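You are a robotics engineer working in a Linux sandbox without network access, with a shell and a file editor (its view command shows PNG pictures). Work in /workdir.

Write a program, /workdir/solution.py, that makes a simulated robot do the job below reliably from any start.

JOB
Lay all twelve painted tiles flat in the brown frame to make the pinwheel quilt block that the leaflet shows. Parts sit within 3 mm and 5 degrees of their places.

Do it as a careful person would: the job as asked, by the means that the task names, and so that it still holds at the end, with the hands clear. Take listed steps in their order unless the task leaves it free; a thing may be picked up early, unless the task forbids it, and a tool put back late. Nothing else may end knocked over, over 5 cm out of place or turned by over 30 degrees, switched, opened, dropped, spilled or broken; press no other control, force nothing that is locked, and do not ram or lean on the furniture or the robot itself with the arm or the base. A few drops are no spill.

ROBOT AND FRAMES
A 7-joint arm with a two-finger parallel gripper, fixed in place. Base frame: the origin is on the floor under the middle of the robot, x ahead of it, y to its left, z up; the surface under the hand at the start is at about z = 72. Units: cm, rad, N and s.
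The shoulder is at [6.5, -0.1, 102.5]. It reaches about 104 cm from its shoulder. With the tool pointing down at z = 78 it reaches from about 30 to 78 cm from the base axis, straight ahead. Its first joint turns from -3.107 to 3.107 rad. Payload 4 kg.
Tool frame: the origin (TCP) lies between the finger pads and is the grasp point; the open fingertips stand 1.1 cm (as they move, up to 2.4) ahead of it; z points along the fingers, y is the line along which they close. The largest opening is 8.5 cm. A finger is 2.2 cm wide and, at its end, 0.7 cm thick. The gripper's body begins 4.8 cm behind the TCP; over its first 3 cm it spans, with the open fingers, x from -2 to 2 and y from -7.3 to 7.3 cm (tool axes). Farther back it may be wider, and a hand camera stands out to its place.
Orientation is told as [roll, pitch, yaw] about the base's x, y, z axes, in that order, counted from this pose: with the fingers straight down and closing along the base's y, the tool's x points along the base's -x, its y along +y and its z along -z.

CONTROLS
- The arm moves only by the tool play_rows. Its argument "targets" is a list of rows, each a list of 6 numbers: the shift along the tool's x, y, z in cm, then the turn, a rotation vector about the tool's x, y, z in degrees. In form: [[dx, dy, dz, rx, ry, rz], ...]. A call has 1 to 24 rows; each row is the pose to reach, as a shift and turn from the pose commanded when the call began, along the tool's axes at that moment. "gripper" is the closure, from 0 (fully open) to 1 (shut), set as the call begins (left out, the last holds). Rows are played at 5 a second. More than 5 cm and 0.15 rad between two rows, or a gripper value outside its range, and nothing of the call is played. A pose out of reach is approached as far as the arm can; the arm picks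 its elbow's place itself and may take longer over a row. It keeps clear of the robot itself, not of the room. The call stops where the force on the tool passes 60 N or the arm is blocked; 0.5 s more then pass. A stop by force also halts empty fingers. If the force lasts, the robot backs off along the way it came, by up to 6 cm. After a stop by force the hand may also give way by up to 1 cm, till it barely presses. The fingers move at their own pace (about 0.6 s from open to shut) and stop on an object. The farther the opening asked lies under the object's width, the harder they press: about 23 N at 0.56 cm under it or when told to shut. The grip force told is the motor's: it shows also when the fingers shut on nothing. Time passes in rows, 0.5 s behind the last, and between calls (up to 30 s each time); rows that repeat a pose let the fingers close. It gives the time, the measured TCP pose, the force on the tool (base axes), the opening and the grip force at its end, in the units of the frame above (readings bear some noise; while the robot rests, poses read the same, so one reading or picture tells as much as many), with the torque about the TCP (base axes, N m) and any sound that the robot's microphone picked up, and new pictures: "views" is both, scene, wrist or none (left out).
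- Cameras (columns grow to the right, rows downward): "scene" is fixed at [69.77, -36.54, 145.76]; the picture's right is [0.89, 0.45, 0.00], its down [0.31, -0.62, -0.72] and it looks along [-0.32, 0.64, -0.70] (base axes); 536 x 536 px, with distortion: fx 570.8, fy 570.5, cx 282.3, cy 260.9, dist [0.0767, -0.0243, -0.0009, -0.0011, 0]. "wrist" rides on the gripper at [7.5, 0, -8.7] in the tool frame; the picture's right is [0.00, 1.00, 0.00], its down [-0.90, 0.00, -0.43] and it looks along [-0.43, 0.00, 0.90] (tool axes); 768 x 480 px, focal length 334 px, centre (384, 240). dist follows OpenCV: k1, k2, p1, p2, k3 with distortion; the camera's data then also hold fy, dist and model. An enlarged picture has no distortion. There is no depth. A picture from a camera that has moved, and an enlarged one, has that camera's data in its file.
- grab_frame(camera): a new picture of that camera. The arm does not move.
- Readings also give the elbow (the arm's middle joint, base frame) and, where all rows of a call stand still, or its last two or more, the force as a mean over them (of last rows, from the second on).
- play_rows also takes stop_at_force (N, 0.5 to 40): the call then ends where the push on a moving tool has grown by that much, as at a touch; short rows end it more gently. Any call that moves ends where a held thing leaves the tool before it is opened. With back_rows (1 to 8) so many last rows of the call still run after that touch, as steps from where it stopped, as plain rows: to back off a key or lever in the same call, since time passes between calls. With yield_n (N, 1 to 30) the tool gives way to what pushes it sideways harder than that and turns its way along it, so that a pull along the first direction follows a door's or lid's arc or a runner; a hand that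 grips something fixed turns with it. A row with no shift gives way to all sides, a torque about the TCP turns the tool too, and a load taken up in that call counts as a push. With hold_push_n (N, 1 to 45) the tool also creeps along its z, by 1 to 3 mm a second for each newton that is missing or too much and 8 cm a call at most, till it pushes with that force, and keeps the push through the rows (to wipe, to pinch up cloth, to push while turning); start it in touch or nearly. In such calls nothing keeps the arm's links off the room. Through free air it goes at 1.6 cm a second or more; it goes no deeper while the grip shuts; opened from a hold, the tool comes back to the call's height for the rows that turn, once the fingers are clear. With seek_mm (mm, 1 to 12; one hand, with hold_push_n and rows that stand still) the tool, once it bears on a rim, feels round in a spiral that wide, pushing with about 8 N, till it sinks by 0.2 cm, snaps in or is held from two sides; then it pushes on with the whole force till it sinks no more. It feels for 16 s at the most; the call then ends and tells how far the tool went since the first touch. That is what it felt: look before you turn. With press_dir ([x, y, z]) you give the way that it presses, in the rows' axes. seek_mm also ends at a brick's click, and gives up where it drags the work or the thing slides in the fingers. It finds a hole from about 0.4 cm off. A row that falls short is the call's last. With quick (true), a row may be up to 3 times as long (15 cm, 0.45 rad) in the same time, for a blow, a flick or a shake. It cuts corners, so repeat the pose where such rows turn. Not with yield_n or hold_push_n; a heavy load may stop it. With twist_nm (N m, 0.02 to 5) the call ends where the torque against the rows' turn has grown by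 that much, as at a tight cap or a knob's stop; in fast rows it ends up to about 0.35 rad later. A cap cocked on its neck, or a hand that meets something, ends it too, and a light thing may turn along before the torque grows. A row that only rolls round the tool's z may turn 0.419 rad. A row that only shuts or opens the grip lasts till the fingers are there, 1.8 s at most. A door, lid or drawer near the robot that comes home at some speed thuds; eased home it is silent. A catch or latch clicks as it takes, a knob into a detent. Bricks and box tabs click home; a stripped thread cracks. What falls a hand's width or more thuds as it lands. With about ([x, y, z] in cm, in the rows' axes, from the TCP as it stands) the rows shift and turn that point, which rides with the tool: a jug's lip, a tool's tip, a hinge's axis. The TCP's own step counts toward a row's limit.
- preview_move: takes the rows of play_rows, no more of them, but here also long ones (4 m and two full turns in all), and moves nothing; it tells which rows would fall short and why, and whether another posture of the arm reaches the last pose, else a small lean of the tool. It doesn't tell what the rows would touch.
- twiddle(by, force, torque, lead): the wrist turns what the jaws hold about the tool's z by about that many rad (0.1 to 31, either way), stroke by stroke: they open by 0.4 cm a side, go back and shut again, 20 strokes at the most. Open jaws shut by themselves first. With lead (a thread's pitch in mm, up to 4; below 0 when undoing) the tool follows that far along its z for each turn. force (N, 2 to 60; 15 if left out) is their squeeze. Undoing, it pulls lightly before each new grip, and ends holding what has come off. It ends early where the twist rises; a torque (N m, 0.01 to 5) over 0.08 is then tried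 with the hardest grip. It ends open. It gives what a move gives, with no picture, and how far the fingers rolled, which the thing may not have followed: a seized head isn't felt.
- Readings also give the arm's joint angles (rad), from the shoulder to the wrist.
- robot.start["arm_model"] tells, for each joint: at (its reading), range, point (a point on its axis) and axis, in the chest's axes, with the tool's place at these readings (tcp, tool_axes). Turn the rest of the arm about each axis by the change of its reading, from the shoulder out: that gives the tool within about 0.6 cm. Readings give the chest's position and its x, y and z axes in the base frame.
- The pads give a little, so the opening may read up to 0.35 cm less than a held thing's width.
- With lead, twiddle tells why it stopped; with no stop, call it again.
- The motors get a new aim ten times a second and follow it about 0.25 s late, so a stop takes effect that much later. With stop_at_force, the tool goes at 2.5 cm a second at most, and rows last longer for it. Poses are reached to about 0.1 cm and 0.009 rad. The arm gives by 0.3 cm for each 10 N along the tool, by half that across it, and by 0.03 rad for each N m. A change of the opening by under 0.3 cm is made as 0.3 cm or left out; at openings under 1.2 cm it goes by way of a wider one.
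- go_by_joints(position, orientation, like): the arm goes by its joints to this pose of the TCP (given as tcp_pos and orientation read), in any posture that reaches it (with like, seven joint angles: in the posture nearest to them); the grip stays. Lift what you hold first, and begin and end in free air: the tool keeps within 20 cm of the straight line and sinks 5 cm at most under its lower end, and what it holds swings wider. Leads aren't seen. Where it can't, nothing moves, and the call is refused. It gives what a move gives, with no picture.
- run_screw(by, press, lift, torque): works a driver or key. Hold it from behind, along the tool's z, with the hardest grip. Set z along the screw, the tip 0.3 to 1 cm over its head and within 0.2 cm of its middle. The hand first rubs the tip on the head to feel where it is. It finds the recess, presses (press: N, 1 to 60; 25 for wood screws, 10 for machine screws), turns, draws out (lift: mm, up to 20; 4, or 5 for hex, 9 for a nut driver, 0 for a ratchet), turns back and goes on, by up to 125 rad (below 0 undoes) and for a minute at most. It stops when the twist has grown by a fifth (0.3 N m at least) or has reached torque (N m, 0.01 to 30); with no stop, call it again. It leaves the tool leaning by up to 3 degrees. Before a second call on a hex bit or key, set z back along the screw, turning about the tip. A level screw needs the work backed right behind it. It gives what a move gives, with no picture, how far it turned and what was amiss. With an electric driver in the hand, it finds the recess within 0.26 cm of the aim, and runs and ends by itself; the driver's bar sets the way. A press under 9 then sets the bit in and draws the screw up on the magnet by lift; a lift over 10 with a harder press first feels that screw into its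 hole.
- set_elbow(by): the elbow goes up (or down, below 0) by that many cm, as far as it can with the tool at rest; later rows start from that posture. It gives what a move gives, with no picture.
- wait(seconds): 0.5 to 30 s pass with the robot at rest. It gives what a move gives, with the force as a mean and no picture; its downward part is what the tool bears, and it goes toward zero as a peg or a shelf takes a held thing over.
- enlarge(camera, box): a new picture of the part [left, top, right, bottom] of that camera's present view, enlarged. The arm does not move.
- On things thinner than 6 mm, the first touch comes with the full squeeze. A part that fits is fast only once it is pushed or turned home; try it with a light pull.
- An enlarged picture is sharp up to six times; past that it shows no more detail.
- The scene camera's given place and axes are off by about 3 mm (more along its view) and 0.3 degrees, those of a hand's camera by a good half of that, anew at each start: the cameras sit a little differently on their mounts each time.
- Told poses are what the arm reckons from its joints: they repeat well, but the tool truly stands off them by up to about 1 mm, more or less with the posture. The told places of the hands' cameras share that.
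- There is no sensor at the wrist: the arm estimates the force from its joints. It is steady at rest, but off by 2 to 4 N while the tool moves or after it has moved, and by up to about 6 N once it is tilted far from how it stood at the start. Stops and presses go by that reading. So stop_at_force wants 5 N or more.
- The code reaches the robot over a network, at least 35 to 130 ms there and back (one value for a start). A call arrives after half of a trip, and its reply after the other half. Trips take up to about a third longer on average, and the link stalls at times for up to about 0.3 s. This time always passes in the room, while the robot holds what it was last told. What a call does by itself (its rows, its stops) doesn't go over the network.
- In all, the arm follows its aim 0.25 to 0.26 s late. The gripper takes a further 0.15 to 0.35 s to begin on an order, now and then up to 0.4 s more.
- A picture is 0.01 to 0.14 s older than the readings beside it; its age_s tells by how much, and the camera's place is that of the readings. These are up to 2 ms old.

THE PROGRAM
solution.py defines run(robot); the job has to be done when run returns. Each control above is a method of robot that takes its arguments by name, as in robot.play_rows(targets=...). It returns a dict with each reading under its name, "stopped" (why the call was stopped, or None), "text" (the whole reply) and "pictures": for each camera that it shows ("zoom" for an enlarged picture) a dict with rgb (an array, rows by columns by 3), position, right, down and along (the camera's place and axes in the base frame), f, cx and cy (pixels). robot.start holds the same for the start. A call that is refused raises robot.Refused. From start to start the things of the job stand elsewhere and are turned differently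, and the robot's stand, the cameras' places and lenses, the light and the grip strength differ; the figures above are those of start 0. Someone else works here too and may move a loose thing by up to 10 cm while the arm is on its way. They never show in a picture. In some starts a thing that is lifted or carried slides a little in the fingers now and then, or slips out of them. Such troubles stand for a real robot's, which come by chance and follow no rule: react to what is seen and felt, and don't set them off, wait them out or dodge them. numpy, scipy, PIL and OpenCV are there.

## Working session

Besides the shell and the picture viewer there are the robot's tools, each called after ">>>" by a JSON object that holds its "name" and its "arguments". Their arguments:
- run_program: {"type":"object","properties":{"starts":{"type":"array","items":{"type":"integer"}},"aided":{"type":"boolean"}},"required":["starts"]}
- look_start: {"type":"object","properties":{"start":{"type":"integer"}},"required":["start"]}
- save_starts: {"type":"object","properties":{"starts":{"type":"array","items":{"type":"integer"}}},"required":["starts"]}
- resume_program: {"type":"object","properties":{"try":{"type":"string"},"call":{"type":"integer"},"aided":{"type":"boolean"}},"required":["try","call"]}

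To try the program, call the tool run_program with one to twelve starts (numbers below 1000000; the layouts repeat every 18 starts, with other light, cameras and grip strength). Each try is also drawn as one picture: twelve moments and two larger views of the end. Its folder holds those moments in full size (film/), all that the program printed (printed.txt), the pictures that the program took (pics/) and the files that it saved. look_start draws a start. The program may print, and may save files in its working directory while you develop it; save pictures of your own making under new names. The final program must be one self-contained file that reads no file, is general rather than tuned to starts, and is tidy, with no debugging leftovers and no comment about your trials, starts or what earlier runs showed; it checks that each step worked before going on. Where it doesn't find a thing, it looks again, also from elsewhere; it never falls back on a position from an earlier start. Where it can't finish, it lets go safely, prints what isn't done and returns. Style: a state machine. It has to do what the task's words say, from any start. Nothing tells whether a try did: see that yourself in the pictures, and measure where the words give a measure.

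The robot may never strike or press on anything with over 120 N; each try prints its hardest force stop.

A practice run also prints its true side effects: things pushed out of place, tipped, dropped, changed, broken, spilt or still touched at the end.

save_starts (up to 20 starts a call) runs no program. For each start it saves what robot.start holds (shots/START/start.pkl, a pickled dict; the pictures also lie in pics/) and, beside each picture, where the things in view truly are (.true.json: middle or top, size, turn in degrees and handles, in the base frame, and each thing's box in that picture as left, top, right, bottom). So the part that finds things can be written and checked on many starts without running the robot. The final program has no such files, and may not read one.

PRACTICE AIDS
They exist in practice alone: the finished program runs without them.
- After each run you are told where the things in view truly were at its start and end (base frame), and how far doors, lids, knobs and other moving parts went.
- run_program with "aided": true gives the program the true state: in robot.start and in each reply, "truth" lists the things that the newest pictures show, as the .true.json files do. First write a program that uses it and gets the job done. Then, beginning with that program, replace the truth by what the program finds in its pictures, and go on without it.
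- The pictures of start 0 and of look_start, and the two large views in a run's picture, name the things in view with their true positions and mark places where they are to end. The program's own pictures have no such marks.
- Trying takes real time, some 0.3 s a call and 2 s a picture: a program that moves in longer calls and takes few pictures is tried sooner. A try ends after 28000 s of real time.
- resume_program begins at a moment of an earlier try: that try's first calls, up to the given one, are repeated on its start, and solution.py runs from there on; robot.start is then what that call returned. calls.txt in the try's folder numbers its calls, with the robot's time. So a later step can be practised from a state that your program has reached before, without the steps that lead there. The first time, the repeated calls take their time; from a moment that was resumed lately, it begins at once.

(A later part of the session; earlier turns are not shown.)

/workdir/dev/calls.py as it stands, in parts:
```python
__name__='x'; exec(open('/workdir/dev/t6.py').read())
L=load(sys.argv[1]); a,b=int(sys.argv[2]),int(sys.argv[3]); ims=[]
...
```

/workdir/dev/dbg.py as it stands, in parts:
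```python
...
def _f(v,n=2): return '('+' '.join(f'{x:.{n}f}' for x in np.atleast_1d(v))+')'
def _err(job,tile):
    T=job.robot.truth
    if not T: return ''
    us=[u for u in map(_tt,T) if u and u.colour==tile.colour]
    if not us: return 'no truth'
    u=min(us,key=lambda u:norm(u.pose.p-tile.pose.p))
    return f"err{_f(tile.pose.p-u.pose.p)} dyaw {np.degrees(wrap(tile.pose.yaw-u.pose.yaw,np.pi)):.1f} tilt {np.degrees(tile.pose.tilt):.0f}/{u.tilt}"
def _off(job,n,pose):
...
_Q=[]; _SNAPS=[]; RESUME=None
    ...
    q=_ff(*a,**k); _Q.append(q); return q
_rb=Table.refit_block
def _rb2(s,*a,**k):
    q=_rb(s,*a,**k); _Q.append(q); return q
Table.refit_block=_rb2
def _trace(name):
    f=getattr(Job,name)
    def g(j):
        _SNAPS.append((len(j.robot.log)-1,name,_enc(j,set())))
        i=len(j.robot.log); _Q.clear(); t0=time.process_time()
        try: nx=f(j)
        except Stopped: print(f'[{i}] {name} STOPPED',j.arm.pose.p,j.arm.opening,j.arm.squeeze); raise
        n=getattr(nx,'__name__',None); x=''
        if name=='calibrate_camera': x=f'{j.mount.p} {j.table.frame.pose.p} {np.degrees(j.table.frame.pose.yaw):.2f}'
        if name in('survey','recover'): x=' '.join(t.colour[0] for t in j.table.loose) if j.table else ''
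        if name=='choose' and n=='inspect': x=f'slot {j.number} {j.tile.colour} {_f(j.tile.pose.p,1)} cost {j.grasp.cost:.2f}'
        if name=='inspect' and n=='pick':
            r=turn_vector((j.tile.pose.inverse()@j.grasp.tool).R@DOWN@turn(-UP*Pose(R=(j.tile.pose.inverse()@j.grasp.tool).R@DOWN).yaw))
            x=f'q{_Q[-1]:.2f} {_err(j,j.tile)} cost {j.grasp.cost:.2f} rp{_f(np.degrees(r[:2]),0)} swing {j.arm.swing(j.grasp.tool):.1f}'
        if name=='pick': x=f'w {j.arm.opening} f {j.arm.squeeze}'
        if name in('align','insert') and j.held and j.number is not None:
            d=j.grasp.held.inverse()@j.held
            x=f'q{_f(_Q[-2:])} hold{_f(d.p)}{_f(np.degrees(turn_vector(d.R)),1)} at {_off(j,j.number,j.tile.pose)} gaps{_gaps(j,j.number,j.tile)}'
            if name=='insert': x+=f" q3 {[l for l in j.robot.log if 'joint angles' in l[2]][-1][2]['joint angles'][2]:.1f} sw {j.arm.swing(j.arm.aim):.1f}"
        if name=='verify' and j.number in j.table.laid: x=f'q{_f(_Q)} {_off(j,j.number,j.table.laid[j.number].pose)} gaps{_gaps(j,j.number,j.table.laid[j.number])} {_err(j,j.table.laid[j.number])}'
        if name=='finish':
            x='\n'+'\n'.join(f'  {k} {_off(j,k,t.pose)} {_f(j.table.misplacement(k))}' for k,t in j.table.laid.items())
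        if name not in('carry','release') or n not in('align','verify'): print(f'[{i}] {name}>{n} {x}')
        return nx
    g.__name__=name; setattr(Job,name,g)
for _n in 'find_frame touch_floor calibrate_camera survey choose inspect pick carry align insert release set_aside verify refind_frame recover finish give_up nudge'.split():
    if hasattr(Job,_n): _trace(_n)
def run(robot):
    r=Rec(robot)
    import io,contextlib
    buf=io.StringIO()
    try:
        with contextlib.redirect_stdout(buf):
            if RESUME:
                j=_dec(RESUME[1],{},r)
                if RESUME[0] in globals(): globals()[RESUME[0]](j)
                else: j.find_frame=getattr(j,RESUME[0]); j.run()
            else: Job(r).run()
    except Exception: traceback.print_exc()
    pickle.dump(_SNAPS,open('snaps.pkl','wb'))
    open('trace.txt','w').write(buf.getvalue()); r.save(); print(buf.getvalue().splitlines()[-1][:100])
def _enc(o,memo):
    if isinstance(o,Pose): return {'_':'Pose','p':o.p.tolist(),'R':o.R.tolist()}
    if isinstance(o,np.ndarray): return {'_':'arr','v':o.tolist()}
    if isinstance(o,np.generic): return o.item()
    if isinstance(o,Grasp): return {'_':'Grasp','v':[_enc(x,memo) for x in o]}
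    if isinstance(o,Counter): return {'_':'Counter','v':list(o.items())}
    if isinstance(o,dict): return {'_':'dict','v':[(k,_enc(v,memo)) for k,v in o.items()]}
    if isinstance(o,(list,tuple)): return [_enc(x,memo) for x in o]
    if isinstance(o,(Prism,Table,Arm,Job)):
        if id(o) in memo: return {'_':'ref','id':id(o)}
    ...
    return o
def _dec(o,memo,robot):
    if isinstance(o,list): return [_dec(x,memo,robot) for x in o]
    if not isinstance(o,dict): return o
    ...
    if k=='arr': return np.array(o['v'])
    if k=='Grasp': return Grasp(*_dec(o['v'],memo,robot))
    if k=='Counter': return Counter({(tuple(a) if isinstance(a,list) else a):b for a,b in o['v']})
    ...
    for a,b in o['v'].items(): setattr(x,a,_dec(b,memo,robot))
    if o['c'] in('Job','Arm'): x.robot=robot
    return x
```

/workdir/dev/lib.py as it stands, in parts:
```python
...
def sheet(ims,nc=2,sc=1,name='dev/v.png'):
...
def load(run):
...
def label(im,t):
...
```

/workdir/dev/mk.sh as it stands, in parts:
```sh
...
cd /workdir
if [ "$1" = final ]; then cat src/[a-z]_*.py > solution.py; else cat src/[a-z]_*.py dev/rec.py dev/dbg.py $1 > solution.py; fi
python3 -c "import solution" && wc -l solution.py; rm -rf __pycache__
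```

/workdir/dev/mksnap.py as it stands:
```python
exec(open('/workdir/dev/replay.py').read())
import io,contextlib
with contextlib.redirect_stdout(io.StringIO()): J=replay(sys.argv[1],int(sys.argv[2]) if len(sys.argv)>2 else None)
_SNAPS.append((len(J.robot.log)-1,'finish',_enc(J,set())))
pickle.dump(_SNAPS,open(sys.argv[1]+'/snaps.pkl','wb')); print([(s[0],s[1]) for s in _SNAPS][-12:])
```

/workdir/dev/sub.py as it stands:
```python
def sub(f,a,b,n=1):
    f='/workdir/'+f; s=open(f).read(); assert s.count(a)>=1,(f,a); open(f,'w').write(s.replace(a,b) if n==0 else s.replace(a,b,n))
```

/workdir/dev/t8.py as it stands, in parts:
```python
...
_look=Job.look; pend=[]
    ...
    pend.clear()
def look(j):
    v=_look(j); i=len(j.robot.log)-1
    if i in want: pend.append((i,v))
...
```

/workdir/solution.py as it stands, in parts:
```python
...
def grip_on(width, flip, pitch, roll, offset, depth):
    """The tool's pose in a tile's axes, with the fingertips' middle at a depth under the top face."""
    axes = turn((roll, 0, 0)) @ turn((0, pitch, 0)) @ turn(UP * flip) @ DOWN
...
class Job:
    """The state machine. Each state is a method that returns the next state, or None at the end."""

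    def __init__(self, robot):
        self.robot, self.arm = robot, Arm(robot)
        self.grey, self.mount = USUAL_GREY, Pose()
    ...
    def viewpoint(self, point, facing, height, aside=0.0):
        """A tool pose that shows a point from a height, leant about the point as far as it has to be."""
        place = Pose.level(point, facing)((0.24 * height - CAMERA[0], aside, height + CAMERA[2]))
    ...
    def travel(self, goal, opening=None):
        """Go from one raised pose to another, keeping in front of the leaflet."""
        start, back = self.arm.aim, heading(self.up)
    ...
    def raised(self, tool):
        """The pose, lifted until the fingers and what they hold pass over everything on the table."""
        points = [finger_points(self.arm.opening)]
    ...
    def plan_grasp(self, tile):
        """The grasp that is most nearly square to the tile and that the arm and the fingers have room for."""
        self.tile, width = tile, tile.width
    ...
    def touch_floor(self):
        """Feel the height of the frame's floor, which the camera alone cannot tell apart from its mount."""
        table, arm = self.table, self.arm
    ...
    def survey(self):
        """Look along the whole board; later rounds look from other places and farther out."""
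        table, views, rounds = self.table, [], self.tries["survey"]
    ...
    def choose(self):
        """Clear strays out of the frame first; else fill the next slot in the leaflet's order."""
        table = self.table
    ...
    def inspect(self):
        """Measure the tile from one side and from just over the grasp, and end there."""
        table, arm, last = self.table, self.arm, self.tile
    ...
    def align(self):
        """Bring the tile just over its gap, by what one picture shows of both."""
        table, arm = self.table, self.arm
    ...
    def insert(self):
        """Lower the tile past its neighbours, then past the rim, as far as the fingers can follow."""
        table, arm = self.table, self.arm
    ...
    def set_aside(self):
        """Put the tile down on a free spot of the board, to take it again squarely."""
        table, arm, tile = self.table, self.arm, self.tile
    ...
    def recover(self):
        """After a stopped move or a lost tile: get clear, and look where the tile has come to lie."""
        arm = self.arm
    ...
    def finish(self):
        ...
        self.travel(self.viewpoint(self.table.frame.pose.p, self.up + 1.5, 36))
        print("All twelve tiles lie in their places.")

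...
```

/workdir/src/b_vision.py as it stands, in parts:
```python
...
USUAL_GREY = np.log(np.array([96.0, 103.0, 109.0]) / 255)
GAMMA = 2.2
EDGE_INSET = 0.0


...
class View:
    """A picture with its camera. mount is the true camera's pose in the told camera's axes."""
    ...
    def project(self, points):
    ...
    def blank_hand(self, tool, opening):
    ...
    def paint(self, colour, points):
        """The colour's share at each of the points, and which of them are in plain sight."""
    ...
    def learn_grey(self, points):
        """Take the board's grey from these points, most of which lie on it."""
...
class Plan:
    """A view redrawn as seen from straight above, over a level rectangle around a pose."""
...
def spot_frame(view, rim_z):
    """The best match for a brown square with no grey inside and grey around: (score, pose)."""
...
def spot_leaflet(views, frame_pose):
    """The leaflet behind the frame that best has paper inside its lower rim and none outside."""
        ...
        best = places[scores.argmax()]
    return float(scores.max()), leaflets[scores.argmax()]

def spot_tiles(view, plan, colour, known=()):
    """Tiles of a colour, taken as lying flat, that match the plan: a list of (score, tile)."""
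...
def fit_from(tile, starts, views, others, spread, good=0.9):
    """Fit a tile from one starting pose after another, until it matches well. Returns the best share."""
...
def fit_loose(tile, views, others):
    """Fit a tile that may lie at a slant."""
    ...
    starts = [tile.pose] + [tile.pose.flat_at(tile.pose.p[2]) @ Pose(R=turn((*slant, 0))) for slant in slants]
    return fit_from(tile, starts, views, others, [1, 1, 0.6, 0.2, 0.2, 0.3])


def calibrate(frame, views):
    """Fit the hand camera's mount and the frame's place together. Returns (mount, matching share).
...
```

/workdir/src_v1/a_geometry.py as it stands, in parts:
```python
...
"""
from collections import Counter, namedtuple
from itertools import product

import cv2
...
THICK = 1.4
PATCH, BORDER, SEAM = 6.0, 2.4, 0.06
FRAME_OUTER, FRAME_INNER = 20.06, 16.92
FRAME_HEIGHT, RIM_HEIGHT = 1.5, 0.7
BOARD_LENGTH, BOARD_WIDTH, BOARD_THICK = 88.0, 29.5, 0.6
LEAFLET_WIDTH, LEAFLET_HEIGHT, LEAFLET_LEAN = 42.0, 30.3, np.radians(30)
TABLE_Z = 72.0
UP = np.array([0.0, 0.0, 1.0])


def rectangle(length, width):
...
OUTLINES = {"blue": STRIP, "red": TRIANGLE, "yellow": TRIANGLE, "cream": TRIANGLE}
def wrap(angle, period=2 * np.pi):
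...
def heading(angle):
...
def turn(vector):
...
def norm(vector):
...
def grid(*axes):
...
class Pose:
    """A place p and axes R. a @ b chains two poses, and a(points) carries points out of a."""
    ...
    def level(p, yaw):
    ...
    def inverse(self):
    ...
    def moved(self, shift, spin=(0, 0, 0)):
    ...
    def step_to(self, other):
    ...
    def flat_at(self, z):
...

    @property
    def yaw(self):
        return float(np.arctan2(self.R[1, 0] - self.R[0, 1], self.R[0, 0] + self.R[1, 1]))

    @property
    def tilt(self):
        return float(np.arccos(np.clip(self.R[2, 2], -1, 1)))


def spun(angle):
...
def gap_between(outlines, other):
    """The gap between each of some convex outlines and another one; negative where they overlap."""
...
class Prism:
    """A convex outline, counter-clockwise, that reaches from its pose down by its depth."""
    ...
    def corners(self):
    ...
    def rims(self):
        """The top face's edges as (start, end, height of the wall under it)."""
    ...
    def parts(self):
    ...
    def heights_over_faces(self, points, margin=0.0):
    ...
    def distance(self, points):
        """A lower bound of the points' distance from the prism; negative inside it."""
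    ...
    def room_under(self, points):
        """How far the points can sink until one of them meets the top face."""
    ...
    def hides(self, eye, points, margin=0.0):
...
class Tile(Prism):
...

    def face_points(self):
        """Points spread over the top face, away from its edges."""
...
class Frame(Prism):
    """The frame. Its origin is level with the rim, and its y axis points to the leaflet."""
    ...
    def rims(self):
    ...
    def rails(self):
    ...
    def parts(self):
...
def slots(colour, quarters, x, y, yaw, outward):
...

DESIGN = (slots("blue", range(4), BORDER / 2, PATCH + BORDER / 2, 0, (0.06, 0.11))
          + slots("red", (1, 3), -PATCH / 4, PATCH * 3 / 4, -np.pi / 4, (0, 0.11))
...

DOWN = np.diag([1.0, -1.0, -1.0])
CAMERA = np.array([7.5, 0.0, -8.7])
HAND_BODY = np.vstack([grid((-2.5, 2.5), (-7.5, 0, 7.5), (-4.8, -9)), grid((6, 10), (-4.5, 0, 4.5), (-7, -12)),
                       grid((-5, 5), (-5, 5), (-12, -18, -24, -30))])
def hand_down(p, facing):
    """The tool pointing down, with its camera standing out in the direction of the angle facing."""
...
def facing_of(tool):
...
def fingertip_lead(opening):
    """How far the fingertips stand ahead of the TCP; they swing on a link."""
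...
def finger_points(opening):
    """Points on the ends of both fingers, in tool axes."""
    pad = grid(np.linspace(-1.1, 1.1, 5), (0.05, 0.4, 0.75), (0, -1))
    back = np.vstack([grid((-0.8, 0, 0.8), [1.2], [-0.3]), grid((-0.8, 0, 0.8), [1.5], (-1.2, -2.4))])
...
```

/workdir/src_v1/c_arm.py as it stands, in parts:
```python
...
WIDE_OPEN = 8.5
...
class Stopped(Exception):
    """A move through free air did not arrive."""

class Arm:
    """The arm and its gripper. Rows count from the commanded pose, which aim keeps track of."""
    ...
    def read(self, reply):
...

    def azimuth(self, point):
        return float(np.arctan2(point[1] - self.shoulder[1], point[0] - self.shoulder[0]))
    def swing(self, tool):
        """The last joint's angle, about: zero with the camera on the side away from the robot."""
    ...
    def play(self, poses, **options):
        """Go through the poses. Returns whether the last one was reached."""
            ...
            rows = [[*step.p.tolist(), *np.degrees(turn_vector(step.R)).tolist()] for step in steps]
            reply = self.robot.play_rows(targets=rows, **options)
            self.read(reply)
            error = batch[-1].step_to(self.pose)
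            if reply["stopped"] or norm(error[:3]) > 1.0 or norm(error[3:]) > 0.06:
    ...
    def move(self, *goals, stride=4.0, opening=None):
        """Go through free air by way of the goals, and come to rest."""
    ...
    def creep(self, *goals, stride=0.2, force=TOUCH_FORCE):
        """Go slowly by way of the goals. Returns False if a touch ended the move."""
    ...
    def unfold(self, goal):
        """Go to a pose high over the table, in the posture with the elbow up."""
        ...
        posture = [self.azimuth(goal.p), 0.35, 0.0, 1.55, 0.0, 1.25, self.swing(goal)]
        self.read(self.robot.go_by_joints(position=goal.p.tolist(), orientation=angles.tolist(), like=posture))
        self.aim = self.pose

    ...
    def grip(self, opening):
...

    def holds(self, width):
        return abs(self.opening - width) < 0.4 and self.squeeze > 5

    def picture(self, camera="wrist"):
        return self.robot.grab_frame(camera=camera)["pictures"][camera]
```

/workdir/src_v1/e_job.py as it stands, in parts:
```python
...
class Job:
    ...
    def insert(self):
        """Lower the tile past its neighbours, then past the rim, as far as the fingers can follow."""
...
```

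```bash
cd /workdir && python3 - <<'E'
import sys; sys.path.insert(0,'/workdir/dev')
from sub import sub
sub('src/b_vision.py',"EDGE_INSET = 0.0\n","EDGE_INSET = 0.024\n")
sub('src/a_geometry.py',"20.06, 16.92","20.06, 16.9")
E
grep -n "\[18[2-9]\]\|\[19[0-7]\]" runs/011_start13/trace.txt | cut -c1-200; python3 dev/calls.py runs/011_start13 184 193
```

```text
62:[182] verify>choose q(1.00 0.94 1.00 1.00 0.95 1.00) (0.02 0.06 0.00) 0.2d t0.1 gaps(0.24 0.04) err(0.01 0.04 -0.03) dyaw 0.7 tilt 0/0
63:[184] choose>inspect slot 5 red (53.5 20.0 73.9) cost 4.94
64:[184] inspect>pick q1.00 err(-0.00 0.05 0.02) dyaw 0.3 tilt 1/0 cost 1.34 rp(3 -0) swing -0.5
65:[188] pick>choose w 5.76 f 0.0
66:[193] choose>inspect slot 5 red (53.5 20.0 74.0) cost 1.34
67:[193] inspect>pick q1.00 err(0.03 0.01 0.03) dyaw -0.4 tilt 1/0 cost 2.84 rp(10 0) swing -0.5
68:[197] pick>choose w 5.76 f 0.1
184 play_rows 7 {'gripper': 0.0} 280.6 [49.83, 13.4, 84.15] [0.002, -0.005, 3.051] [0.7, -1.3, 0.3] 8.51 0.0 
185 grab_frame [([36.3, 1.9, 73.3], 81.0, 0)]
186 play_rows 4 {'gripper': 0.23} 282.4 [53.4, 19.26, 79.78] [-0.129, -0.006, 3.051] [1.0, -0.5, 0.6] 6.59 0.1 
187 grab_frame [([36.3, 1.9, 73.3], 81.0, 0)]
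188 play_rows 3 {'gripper': 0.32} 283.8 [53.38, 19.82, 77.42] [-0.066, 0.019, 3.044] [0.5, 0.6, 0.9] 5.79 0.2 
189 play_rows 7 {'stop_at_force': 6} 285.7 [53.48, 19.88, 75.73] [-0.064, 0.016, 3.042] [0.7, -1.6, 4.3] 5.79 0.0 
190 play_rows 1 {'gripper': 0.59} 287.1 [53.61, 19.83, 76.16] [-0.065, 0.021, 3.042] [-1.0, -3.7, 12.3] 3.28 6.7 
191 play_rows 1 {'gripper': 0.32} 289.3 [53.53, 19.82, 76.2] [-0.067, 0.021, 3.044] [0.3, -0.6, 0.3] 5.76 0.1 
192 play_rows 4 {} 290.7 [53.34, 19.66, 79.84] [-0.061, 0.014, 3.044] [0.6, -0.2, -0.3] 5.76 0.0 
193 play_rows 4 {'gripper': 0.0} 292.1 [49.77, 13.39, 84.14] [0.002, 0.0, 3.044] [0.3, 1.2, -0.3] 8.51 0.0 
```

View /workdir/dev/v.png

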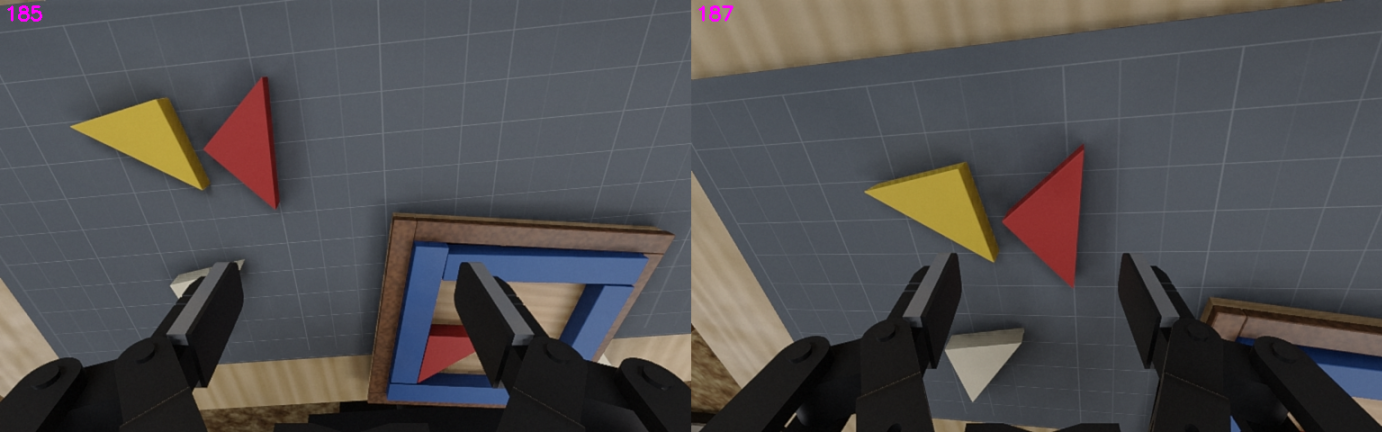

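```bash
cd /workdir && cat > dev/t12.py <<'E'
__name__='x'; exec(open('/workdir/dev/t6.py').read())
ims=[]
for s in range(36):
    st=pickle.load(open(f'shots/{s}/start.pkl','rb')); d=json.load(open(f'shots/{s}/pics/000_scene.true.json')); d=d['things'] if isinstance(d,dict) else d
    f=[t for t in d if 'frame' in t['name']]; b=[t for t in d if 'board' in t['name']]
    if not f or not b: print(s,'no frame'); continue
    v=View(st['pictures']['scene']); F=Pose.level((*f[0]['centre'][:2],74.1),np.radians(b[0]['yaw'])); v.learn_grey(F(grid(np.arange(-40,40.),np.arange(-15,12.),[-1.5])))
    sc,lf=spot_leaflet([v],F)
    xs,ys=np.meshgrid(np.arange(-23,23,.15),np.arange(17,-17,-.15)); uv=v.project(lf.pose(np.stack([xs,ys,0*xs],-1)))
    ims.append(label(cv2.remap(np.ascontiguousarray(st['pictures']['scene']['rgb']),uv.astype(np.float32),None,cv2.INTER_CUBIC),s))
sheet(ims[:20],5)
E
python3 dev/t12.py
```

```text
12 no frame
18 no frame
20 no frame
23 no frame
26 no frame
30 no frame
32 no frame
34 no frame
```

View /workdir/dev/v.png

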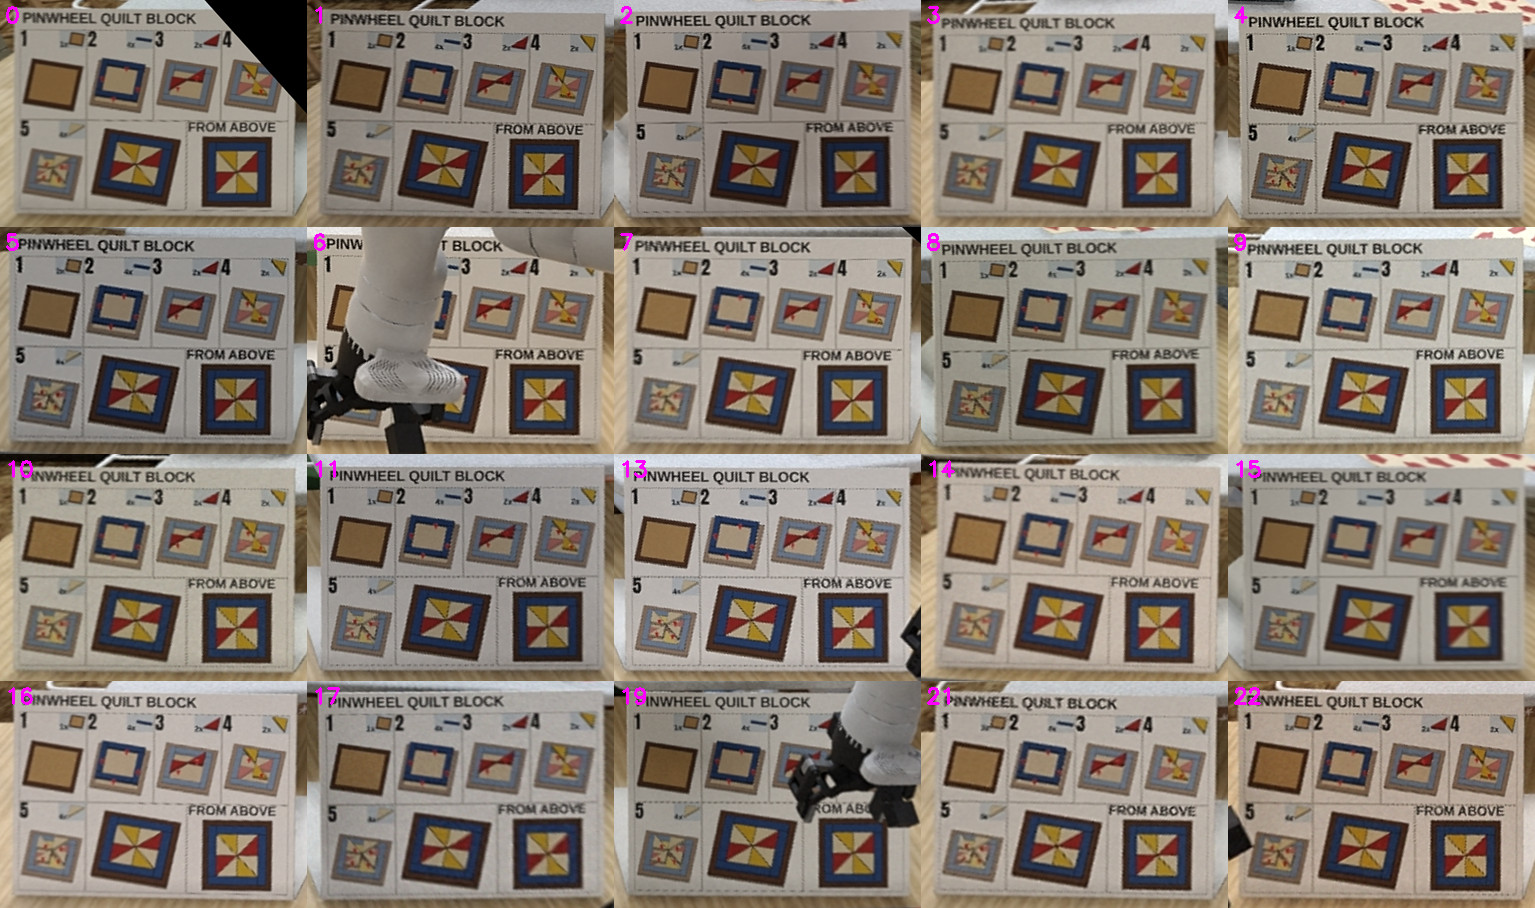

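```bash
cd /workdir && ls runs/002_start0/pics runs/003_start1/pics runs/004_start1/pics | grep -i "zoom.*png\|:" | head; ls pics | head
```

```text
runs/002_start0/pics:
001_zoom.png
002_zoom.png
003_zoom.png
006_zoom.png
013_zoom.png
runs/003_start1/pics:
003_zoom.png
007_zoom.png
011_zoom.png
```

```bash
cd /workdir && python3 - <<'E'
import cv2,numpy as np,glob
fs=sorted(glob.glob('runs/002_start0/pics/*zoom.png'))
ims=[cv2.imread(f) for f in fs]; print([i.shape for i in ims])
ims=[cv2.resize(i,(int(i.shape[1]*380/i.shape[0]),380)) for i in ims[:4]]
cv2.imwrite('dev/v.png',np.hstack(ims))
E
```

```text
[(536, 536, 3), (536, 536, 3), (536, 536, 3), (480, 768, 3), (480, 768, 3)]
```

View /workdir/dev/v.png

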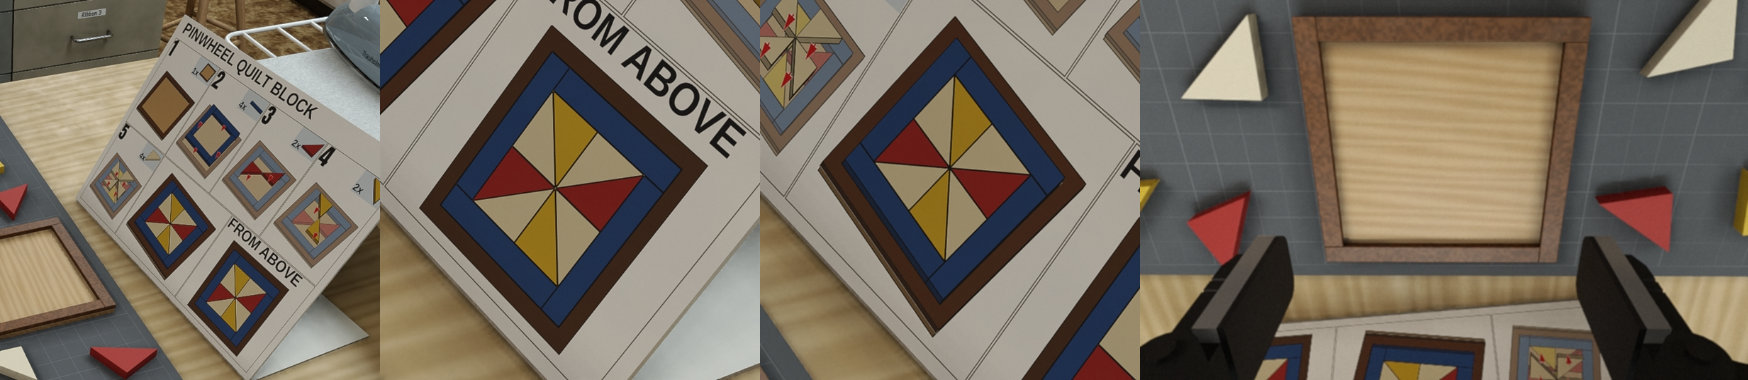

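```bash
cd /workdir && python3 - <<'E'
import sys,re; sys.path.insert(0,'/workdir/dev')
from sub import sub
g='src/a_geometry.py'
sub(g,"from collections import Counter, namedtuple\n","from collections import Counter, namedtuple\nfrom contextlib import suppress\n")
sub(g,"TABLE_Z = 72.0\n","TABLE_Z = 72.0\nSHIFT_ALLOWED, TURN_ALLOWED = 0.3, np.radians(5)\n")
sub(g,'''    def face_points(self):''','''    def ways(self, pose):
        """The poses that look the same: a strip may lie either way round."""
        return [pose, pose @ spun(np.pi)] if self.colour == "blue" else [pose]

    def face_points(self):''')
sub(g,"(0.06, 0.11))","(0.06, 0.1))")
a='src/c_arm.py'
sub(a,'''    """A move through free air did not arrive."""''','''    """A move through free air was refused or did not arrive."""''')
sub(a,'''    def azimuth(self, point):''','''    def call(self, control, **arguments):
        try:
            reply = control(**arguments)
        except self.robot.Refused as refusal:
            raise Stopped from refusal
        self.read(reply)
        return reply

    def azimuth(self, point):''')
sub(a,'''            reply = self.robot.play_rows(targets=rows, **options)
            self.read(reply)
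''','''            reply = self.call(self.robot.play_rows, targets=rows, **options)
''')
sub(a,"        self.read(self.robot.go_by_joints(position=goal.p.tolist(), orientation=angles.tolist(), like=posture))\n","        self.call(self.robot.go_by_joints, position=goal.p.tolist(), orientation=angles.tolist(), like=posture)\n")
sub(a,'''    def holds(self, width):
        return abs(self.opening - width) < 0.4 and self.squeeze > 5

    def picture(self, camera="wrist"):
''','''    @property
    def loaded(self):
        return self.opening > 0.8 and self.squeeze > 5

    def picture(self, camera="wrist", box=None):
        if box:
            return self.robot.enlarge(camera=camera, box=box)["pictures"]["zoom"]
''')
E
cat > src/d_table.py <<'E'


# ---------------------------------------------------------------- the table as last seen

class Table:
    """The frame, the board, the leaflet, the loose tiles, and the tiles laid, by their slot's number."""

    def __init__(self, frame_pose):
        self.frame, self.rim_z = Frame(frame_pose), frame_pose.p[2]
        outline = rectangle(BOARD_LENGTH, BOARD_WIDTH)
        self.board = Prism("grey", outline, BOARD_THICK, frame_pose.moved(-UP * FRAME_HEIGHT))
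        self.leaflet = None
        self.loose, self.laid = [], {}

    @property
    def seat_z(self):
        """The height of the top of a tile that lies flat in the frame."""
        return self.frame.pose.p[2] - RIM_HEIGHT + THICK

    def aim(self, number):
        return self.frame.pose @ DESIGN[number].aim

    def place(self, number):
        return self.frame.pose @ DESIGN[number].place

    def block(self):
        return [self.frame, *self.laid.values()]

    def things(self):
        return self.block() + self.loose

    def solids(self, near, but=None):
        """The convex parts that fingers or a tile could meet around a point."""
        top = Prism("wood", rectangle(400, 400), 5.0, self.board.pose.moved(-UP * BOARD_THICK))
        close = [thing for thing in self.things() if thing is not but and thing.distance(near)[0] < 14]
        return [top, self.board] + [part for thing in close for part in thing.parts()]

    def highest(self):
        return max(self.seat_z, *(thing.corners()[:, 2].max() for thing in self.things()))

    def bare_board(self):
        points = self.board.pose(grid(np.arange(-41, 42.0), np.arange(-12, 13.0), [0]))
        return points[self.frame.distance(points) > 1.5]

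    def beyond_board(self, points):
        """How far the points reach out over the board's edge; negative if they are all over the board."""
        return self.board.heights_over_faces(points)[:, :-2].max()

    def strays(self):
        """The loose tiles that lie in or on the frame, the uppermost first."""
        tiles = [tile for tile in self.loose if gap_between(tile.top()[:, :2], self.frame.top()[:, :2]) < -0.3]
        return sorted(tiles, key=lambda tile: -tile.pose.p[2])

    def nearest(self, colour, point, within):
        tiles = [tile for tile in self.loose if tile.colour == colour and norm(tile.pose.p - point) < within]
        return min(tiles, key=lambda tile: norm(tile.pose.p - point), default=None)

    def is_raised(self, tile):
        return tile.top()[:, 2].max() > self.seat_z + 0.3

    def misplacement(self, number):
        """How far a laid tile is from its place, as a share of what is allowed."""
        tile = self.laid[number]
        off = self.place(number).inverse() @ tile.pose
        line = grid([0], (-tile.width / 2, 0), [0])
        shift = np.linalg.norm((off(line) - line)[:, :2], axis=1).max()
        return np.inf if self.is_raised(tile) else max(shift / SHIFT_ALLOWED, abs(off.yaw) / TURN_ALLOWED)

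    def put_frame(self, pose):
        """Give the frame a new pose; the tiles in it go along."""
        step = self.frame.pose.step_to(pose)
        change = Pose(pose.p, turn(step[3:])) @ Pose(-self.frame.pose.p)
        for body in self.block():
            body.pose = change @ body.pose

    def refit_block(self, view, held=()):
        """Fit the frame and the tiles in it as one. Returns whether they match the view."""
        self.put_frame(self.frame.pose.flat_at(self.rim_z))
        return fit(self.block(), [view], self.things() + list(held), BLOCK_SPREAD, FINE_REACHES)[0] > 0.55

    def refit_laid(self, views):
        """Fit each laid tile by itself, and strike off those that no longer show at their slots."""
        for number, tile in list(self.laid.items()):
            others, last = [thing for thing in self.things() if thing is not tile], tile.pose
            share = fit_from(tile, [last.flat_at(self.seat_z), self.aim(number)], views, others, FLAT_SPREAD, 0.8)
            if share < 0.8:
                lifted = Tile(tile.colour, last if last.p[2] > self.seat_z + 0.2 else last.moved(UP * 0.6))
                lifted_share = fit_loose(lifted, views, others)
                if lifted_share > share + 0.12 and self.is_raised(lifted):
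                    tile.pose, share = lifted.pose, lifted_share
            if share < 0.45 or self.is_gone(views[-1], tile):
                del self.laid[number]

    def adopt(self, number):
        """Count a stray as laid if it has sunk into the frame close to this slot. Returns whether one has."""
        for tile in self.strays():
            sunk = tile.corners()[:, 2].min() < self.seat_z - THICK + 0.6
            for pose in tile.ways(tile.pose):
                off = self.place(number).inverse() @ pose
                if sunk and tile.colour == DESIGN[number].colour and norm(off.p[:2]) < 1.5 and abs(off.yaw) < 0.35:
                    self.loose.remove(tile)
                    tile.pose, self.laid[number] = pose, tile
                    return True
        return False

    def is_gone(self, view, tile, held=()):
        """Whether the tile's place is in sight and does not show its colour."""
        points = tile.face_points()
        share, seen = view.paint(tile.colour, points)
        for other in [*self.loose, *held]:
            if other is not tile:
                seen &= ~other.hides(view.camera.p, points + UP * 0.3)
        return seen.mean() > 0.4 and share[seen].mean() < 0.4

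    def take_stock(self, view, centre, radius, held=()):
        """Bring the loose tiles around a point up to date with a view."""
        self.loose = [tile for tile in self.loose
                      if norm(tile.pose.p - centre) > radius or not self.is_gone(view, tile, held)]
        plan = Plan(view, Pose((*centre[:2], self.board.pose.p[2] + THICK)), radius, radius, 0.25)
        known = [self.leaflet, *self.laid.values(), *held]
        for colour in OUTLINES:
            for score, tile in spot_tiles(view, plan, colour, known):
                if score + fit_loose(tile, [view], self.block() + list(held)) < 1.3:
                    continue
                points = tile.face_points()
                twins = [old for old in self.loose if old.colour == colour and np.median(old.distance(points)) < 0.6]
                if not twins or view.paint(colour, tile.top())[1].all():
                    self.loose = [old for old in self.loose if old not in twins] + [tile]

    def roomiest(self, number, rails=False):
        """The pose nearest a slot's aim that leaves ample room to the tiles around it, or the most room.

        With rails, the room to the frame's rim counts, and the tiles may be brushed.
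        """
        aim, outline = self.aim(number), OUTLINES[DESIGN[number].colour]
        around = [(tile, 0.2 * rails) for tile in self.laid.values()]
        around += [(rail, 0.0) for rail in self.frame.rails() if rails]
        around = [(aim.inverse()(body.top())[:, :2], give) for body, give in around]
        around = [(other, give) for other, give in around if gap_between(outline, other) < 1.0]
        best = np.zeros(3)
        for stride in (0.1, 0.03, 0.01):
            steps = best + grid(range(-4, 5), range(-4, 5), range(-2, 3)) * [stride, stride, stride / 6]
            across = np.c_[-outline[:, 1], outline[:, 0]]
            outlines = outline + steps[:, None, :2] + steps[:, None, 2:] * across
            room = np.full(len(steps), 0.3)
            for other, give in around:
                room = np.minimum(room, gap_between(outlines, other) + give)
            best = steps[(room - 0.1 * np.linalg.norm(steps * [1, 1, 8], axis=1)).argmax()]
        return aim @ Pose.level((*best[:2], 0), best[2])
E
cat > src/e_job.py <<'E'


# ---------------------------------------------------------------- the job

GRIP_DEPTH = 0.55
BACK_OFF = 4.5
HOVER_GAP = 0.25
PUSH_GAP = 0.45
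LEAST_ROOM = 0.12
CLOSE_UP = [114, 0, 654, 338]
MAX_TRIES, MAX_MENDS = 16, 6

# tool is the pose to close at, and held is the tile's pose in tool axes once it is lifted.
Grasp = namedtuple("Grasp", "cost tool opening held room")
Push = namedtuple("Push", "gain start end")


def grip_on(width, flip, pitch, roll, offset, depth):
    """The tool's pose in a tile's axes, with the fingertips' middle at a depth under the top face."""
    axes = turn((roll, 0, 0)) @ turn((0, pitch, 0)) @ turn(UP * flip) @ DOWN
    return Pose((offset, 0, -depth), axes) @ Pose(-UP * fingertip_lead(width))


class Job:
    """The state machine. Each state is a method that returns the next state, or None at the end.

    number is the slot being worked on, tile the tile, and held its pose in tool axes while it is held.
    """

    def __init__(self, robot):
        self.arm = Arm(robot)
        self.grey, self.mount = USUAL_GREY, Pose()
        self.table = None
        self.number = self.tile = self.grasp = self.held = self.push = None
        self.clearing = False
        self.tries = Counter()

    def run(self):
        state = self.find_frame
        while state:
            try:
                state = state()
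            except Stopped:
                state = self.recover

    def spent(self, key, limit):
        self.tries[key] += 1
        return self.tries[key] > limit

    # ------------------------------------------------------------ looking and moving

    @property
    def up(self):
        """The direction of the design's top, towards the leaflet."""
        return self.table.frame.pose.yaw + np.pi / 2

    def easy_facing(self):
        return self.up + np.clip(wrap(facing_of(self.arm.aim) - self.up), -1.6, 1.6)

    def look(self, box=None):
        view = View(self.arm.picture(box=box), self.grey, self.mount)
        view.blank_hand(self.arm.pose, self.arm.opening)
        if self.table:
            view.learn_grey(self.table.bare_board())
        if self.held:
            self.tile.pose = self.arm.pose @ self.held
        return view

    def tip_points(self, opening):
        """Points on the fingertips and on what they hold, in tool axes."""
        load = [Tile(self.tile.colour, self.held).corners()] if self.held else []
        return np.vstack([finger_points(opening), *load])

    def leaflet_room(self, tool):
        if not (self.table and self.table.leaflet):
            return np.inf
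        return self.table.leaflet.distance(tool(np.vstack([HAND_BODY, self.tip_points(6.0)]))).min()

    def finger_room(self, tool, opening, tile):
        """How far the tool can sink before its fingertips meet something other than the tile."""
        points = tool(finger_points(opening))
        return min(solid.room_under(points) for solid in self.table.solids(tool.p, tile))

    def viewpoint(self, point, facing, height, aside=0.0):
        """A tool pose that shows a point from a height, leant about the point as far as it has to be."""
        place = Pose.level(point, facing)((0.24 * height - CAMERA[0], aside, height + CAMERA[2]))
        across = heading(self.arm.azimuth(point) - np.pi / 2)
        options = []
        for lean, spin in product(np.arange(-0.3, 0.7, 0.05), (0, -0.4, 0.4, -0.8, 0.8)):
            tool = Pose(point, turn(across * lean) @ turn(UP * spin)) @ hand_down(place - point, facing)
            trouble = max(self.arm.strain(tool) - 0.6, 0) + max(2.0 - self.leaflet_room(tool), 0)
            options.append((10 * trouble + abs(lean) + abs(spin) / 2, tool))
        return min(options, key=lambda option: option[0])[1]

    def travel(self, goal, opening=None):
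        """Go from one raised pose to another, keeping in front of the leaflet."""
        ends, back, middle = (self.arm.aim, goal), heading(self.up), self.table.board.pose.p
        needed = min(1.5, *map(self.leaflet_room, ends)) - 0.1
        for limit in (np.inf, 10, 6, 2, -2):
            vias = [end.moved(-back * max((end.p - middle) @ back - limit, 0)) for end in ends]
            if all(self.leaflet_room(pose) >= needed for pose in self.arm.way(*vias, 2.0)):
                break
        self.arm.move(*(vias if limit < np.inf else ()), goal, opening=opening)

    def raised(self, tool):
        """The pose, lifted until the fingers and what they hold pass over everything on the table."""
        lowest = tool(np.vstack([self.tip_points(0.0), self.tip_points(self.arm.opening)]))[:, 2].min()
        return tool.moved(UP * max(self.table.highest() + 2.0 - lowest, 0))

    def rise(self):
        self.arm.move(self.raised(self.arm.aim), stride=1.0)

    def stroke(self, start, end):
        """Lower the shut fingertips beside a tile, push it, draw back and rise."""
        arm = self.arm
        self.travel(self.raised(start), opening=0)
        if arm.creep(start, stride=0.4):
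            arm.creep(end, stride=0.1 + norm(end.p - start.p) / 20)
            arm.move(arm.aim.moved((start.p - end.p) * 0.2 / norm(start.p - end.p)))
        self.rise()

    def measure_hold(self, view):
        """Fit the held tile and the frame to one view, so that the camera's errors cancel between them.

        Returns for each whether it matches the view.
        """
        slides = [(0, 0), (0, 0.15), (0, -0.15), (0.8, 0), (-0.8, 0), (0, 0.35), (0, -0.35), (0, 0.6), (0, -0.6)]
        starts = [self.tile.pose @ Pose((shift, 0, 0), turn((0, pitch, 0))) for shift, pitch in slides]
        tile_seen = fit_from(self.tile, starts, [view], self.table.block(), HELD_SPREAD, 0.8) > 0.55
        if tile_seen:
            self.held = self.arm.pose.inverse() @ self.tile.pose
        return tile_seen, self.table.refit_block(view, [self.tile])

    # ------------------------------------------------------------ planning

    def way_to_lay(self, tile, held):
        """The held pose, the right way round, if it lets the tile go straight into its slot; else None."""
        place = self.table.place(self.number)
        held = min(tile.ways(held), key=lambda way: abs(self.arm.swing(place @ way.inverse())))
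        return held if self.can_lay(tile, held) else None

    def can_lay(self, tile, held):
        depth = -held.inverse()(finger_points(tile.width))[:, 2].min()
        tool = self.table.place(self.number) @ held.inverse()
        return (not self.clearing and 0.25 < depth < 0.9 and Pose(R=tool.R @ DOWN).tilt < 0.2
                and self.arm.strain(tool) < 1 and self.leaflet_room(tool) > 1)

    def plan_grasp(self, tile):
        """The grasp that is most nearly square to the tile and that the arm and the fingers have room for."""
        width, solids = tile.width, self.table.solids(tile.pose.p, tile)
        offsets = (0, -2, 2, -4, 4) if tile.colour == "blue" else (0,)
        shapes = grid(np.arange(-6, 7) * 0.08, np.arange(-4, 5) * 0.06, offsets, (1.6, 0.8))
        oddities = np.abs(shapes - [0, 0, 0, 1.6]) @ [4, 10, 0.1, 0.5]
        best = Grasp(np.inf, None, None, None, None)
        for oddity, (pitch, roll, offset, spare) in zip(np.sort(oddities), shapes[oddities.argsort()]):
            if oddity >= best.cost:
                break
            depth = GRIP_DEPTH + 0.3 * width * abs(roll) + 0.5 * abs(pitch)
            for flip in (0, np.pi):
                tool = tile.pose @ grip_on(width, flip, pitch, roll, offset, depth)
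                strain = max(self.arm.strain(tool), self.arm.strain(tool @ Pose(-UP * BACK_OFF)))
                cost = oddity + 0.6 * strain + 30 * max(strain - 1, 0)
                if cost >= best.cost:
                    continue
                fingers = tool(np.vstack([finger_points(width + spare), finger_points(width + 0.2)]))
                room = min(solid.distance(fingers).min() for solid in solids)
                cost += 3 * max(0.35 - room, 0) + 30 * max(LEAST_ROOM - room, 0)
                cost += 3 * max(1.2 - self.leaflet_room(tool), 0)
                held = grip_on(width, flip, pitch, 0, offset, depth).inverse()
                if cost < best.cost and not self.way_to_lay(tile, held):
                    cost += 0.7
                if cost < best.cost:
                    best = Grasp(cost, tool, width + spare, held, room)
        return best

    def plan_push(self, tile, goal, least_gain):
        """The straight push with the shut fingertips that takes a tile nearest to a goal, or None."""
        middle = tile.outline.mean(0)
        radius = norm(tile.outline - middle) / np.sqrt(len(tile.outline))
        best = None
        for ((a, b, _), normal), lever in product(zip(tile.rims(), tile.normals), (0, -1, 1, -2, 2, -5, 5)):
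            share = ((middle - a) @ (b - a) / norm(b - a) + lever) / norm(b - a)
            facing = goal.yaw + np.arctan2(normal[1], normal[0])
            point, outward = np.r_[a + share * (b - a), 0], heading(facing)
            edge = tile.pose(point) + outward * THICK * max(-tile.pose.R[:, 2] @ outward, 0)
            length = (edge - goal(point)) @ outward
            gain = length / np.hypot(1, lever / radius)
            if not 0.12 < share < 0.88 or gain <= (best.gain if best else least_gain):
                continue
            over = edge + outward * (FINGER_WIDTH / 2 + PUSH_GAP) + UP * (fingertip_lead(0) + 3)
            path = [hand_down(over - outward * step, facing) for step in np.linspace(0, PUSH_GAP + length, 4)]
            depth = min(1.1, min(self.finger_room(pose, 0, tile) for pose in path) - 3.15)
            ways = [[pose.moved(-UP * (3 + depth)) @ spun(flip) for pose in (path[0], path[-1])] for flip in (0, np.pi)]
            ways = [ends for ends in ways if all(self.arm.strain(end) < 1 < self.leaflet_room(end) for end in ends)]
            if depth > 0.35 and ways:
                best = Push(gain, *min(ways, key=lambda ends: abs(self.arm.swing(ends[0]))))
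        return best

    def free_spot(self):
        """The held tile's pose at a free and handy spot on the board."""
        table, arm, tile = self.table, self.arm, self.tile
        shapes = [np.c_[shape, np.zeros(len(shape))] for shape in (tile.outline, rectangle(2.6, tile.width + 4))]
        spots = [table.board.pose @ Pose.level((x, y, THICK), yaw)
                 for x, y, yaw in product(range(-36, 37, 2), np.arange(-12, 12.1, 1.5), np.arange(8) * np.pi / 4)]
        spots = [spot for spot in spots if table.beyond_board(spot(shapes[0])) < -0.2]
        outlines = [np.array([spot(shape)[:, :2] for spot in spots]) for shape in shapes]
        room = np.min([gap_between(outline, thing.top()[:, :2])
                       for outline in outlines for thing in (table.frame, *table.loose)], axis=0)

        def cost(index):
            tool = spots[index] @ self.held.inverse()
            square = spots[index] @ grip_on(tile.width, 0, 0, 0, 0, GRIP_DEPTH)
            return (3 * max(1.2 - room[index], 0) + 3 * arm.strain(tool) + max(4 - self.leaflet_room(tool), 0)
                    + 0.5 * abs(abs(arm.swing(square)) - np.pi / 2) + 0.01 * norm(tool.p - arm.aim.p)
                    + 0.1 * max(abs(norm(square.p[:2] - arm.shoulder[:2]) - 48) - 14, 0))

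        return spots[min(np.argsort(-room)[:max(300, (room > 1.2).sum())], key=cost)]

    # ------------------------------------------------------------ states: getting to know the table

    def find_frame(self):
        """Go to where the scene camera shows the frame; failing that, look around with the hand."""
        arm, rim_z = self.arm, TABLE_Z + BOARD_THICK + FRAME_HEIGHT
        if self.spent("start", 4):
            return self.give_up
        self.table, views = None, [View(arm.picture("scene"))]
        score, guess = spot_frame(views[0], rim_z)
        points = [guess.p] if score > 0.3 else []
        points += [(*(arm.shoulder + 48 * heading(angle))[:2], rim_z) for angle in (0, 0.5, 1, -0.5, -1, 1.5, -1.5)]
        for point in np.array(points):
            try:
                arm.unfold(self.viewpoint(point, arm.azimuth(point) - 1.4, 40))
            except Stopped:
                continue
            arm.move(arm.aim, opening=WIDE_OPEN)
            views.append(self.look())
            frame = locate_frame(views[-1], rim_z, 1.0)
            if frame:
                wings = grid(np.r_[-38:-18, 18:38], np.arange(-8, 9), [-FRAME_HEIGHT])
                poses = [frame.flat_at(frame.p[2]) @ spun(k * np.pi / 2) for k in range(4)]
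                poses = [pose for pose in poses if pose.R[:, 1] @ (pose.p - arm.shoulder) > 0]
                self.table = Table(max(poses, key=lambda pose: sum(view.paint("grey", pose(wings))[0].sum()
                                                                   for view in views)))
                return self.touch_floor
        return self.find_frame

    def touch_floor(self):
        """Feel the height of the frame's floor, which the camera alone cannot tell apart from its mount."""
        table, arm = self.table, self.arm
        expected = table.rim_z - RIM_HEIGHT + fingertip_lead(0)
        above = hand_down((*table.frame.pose.p[:2], expected + 3), facing_of(arm.aim))
        arm.move(above, opening=0)
        arm.move(above.moved(-UP * 2))
        touched = not arm.creep(above.moved(-UP * 4), stride=0.12)
        error = arm.pose.p[2] - expected
        arm.move(above.moved(UP * 5), stride=2.0)
        if not touched or abs(error) > 0.9:
            return self.find_frame
        self.table = Table(table.frame.pose.moved(UP * error))
        return self.calibrate_camera

    def calibrate_camera(self):
        views = []
        for facing, height in ((-1.7, 24), (-0.9, 16), (0, 24), (0.9, 16), (1.7, 24)):
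            self.arm.move(self.viewpoint(self.table.frame.pose.p, self.up + facing, height), opening=WIDE_OPEN)
            views.append(self.look())
        self.grey = np.mean([view.grey for view in views], axis=0)
        mount, share = calibrate(self.table.frame, views)
        if share < 0.85:
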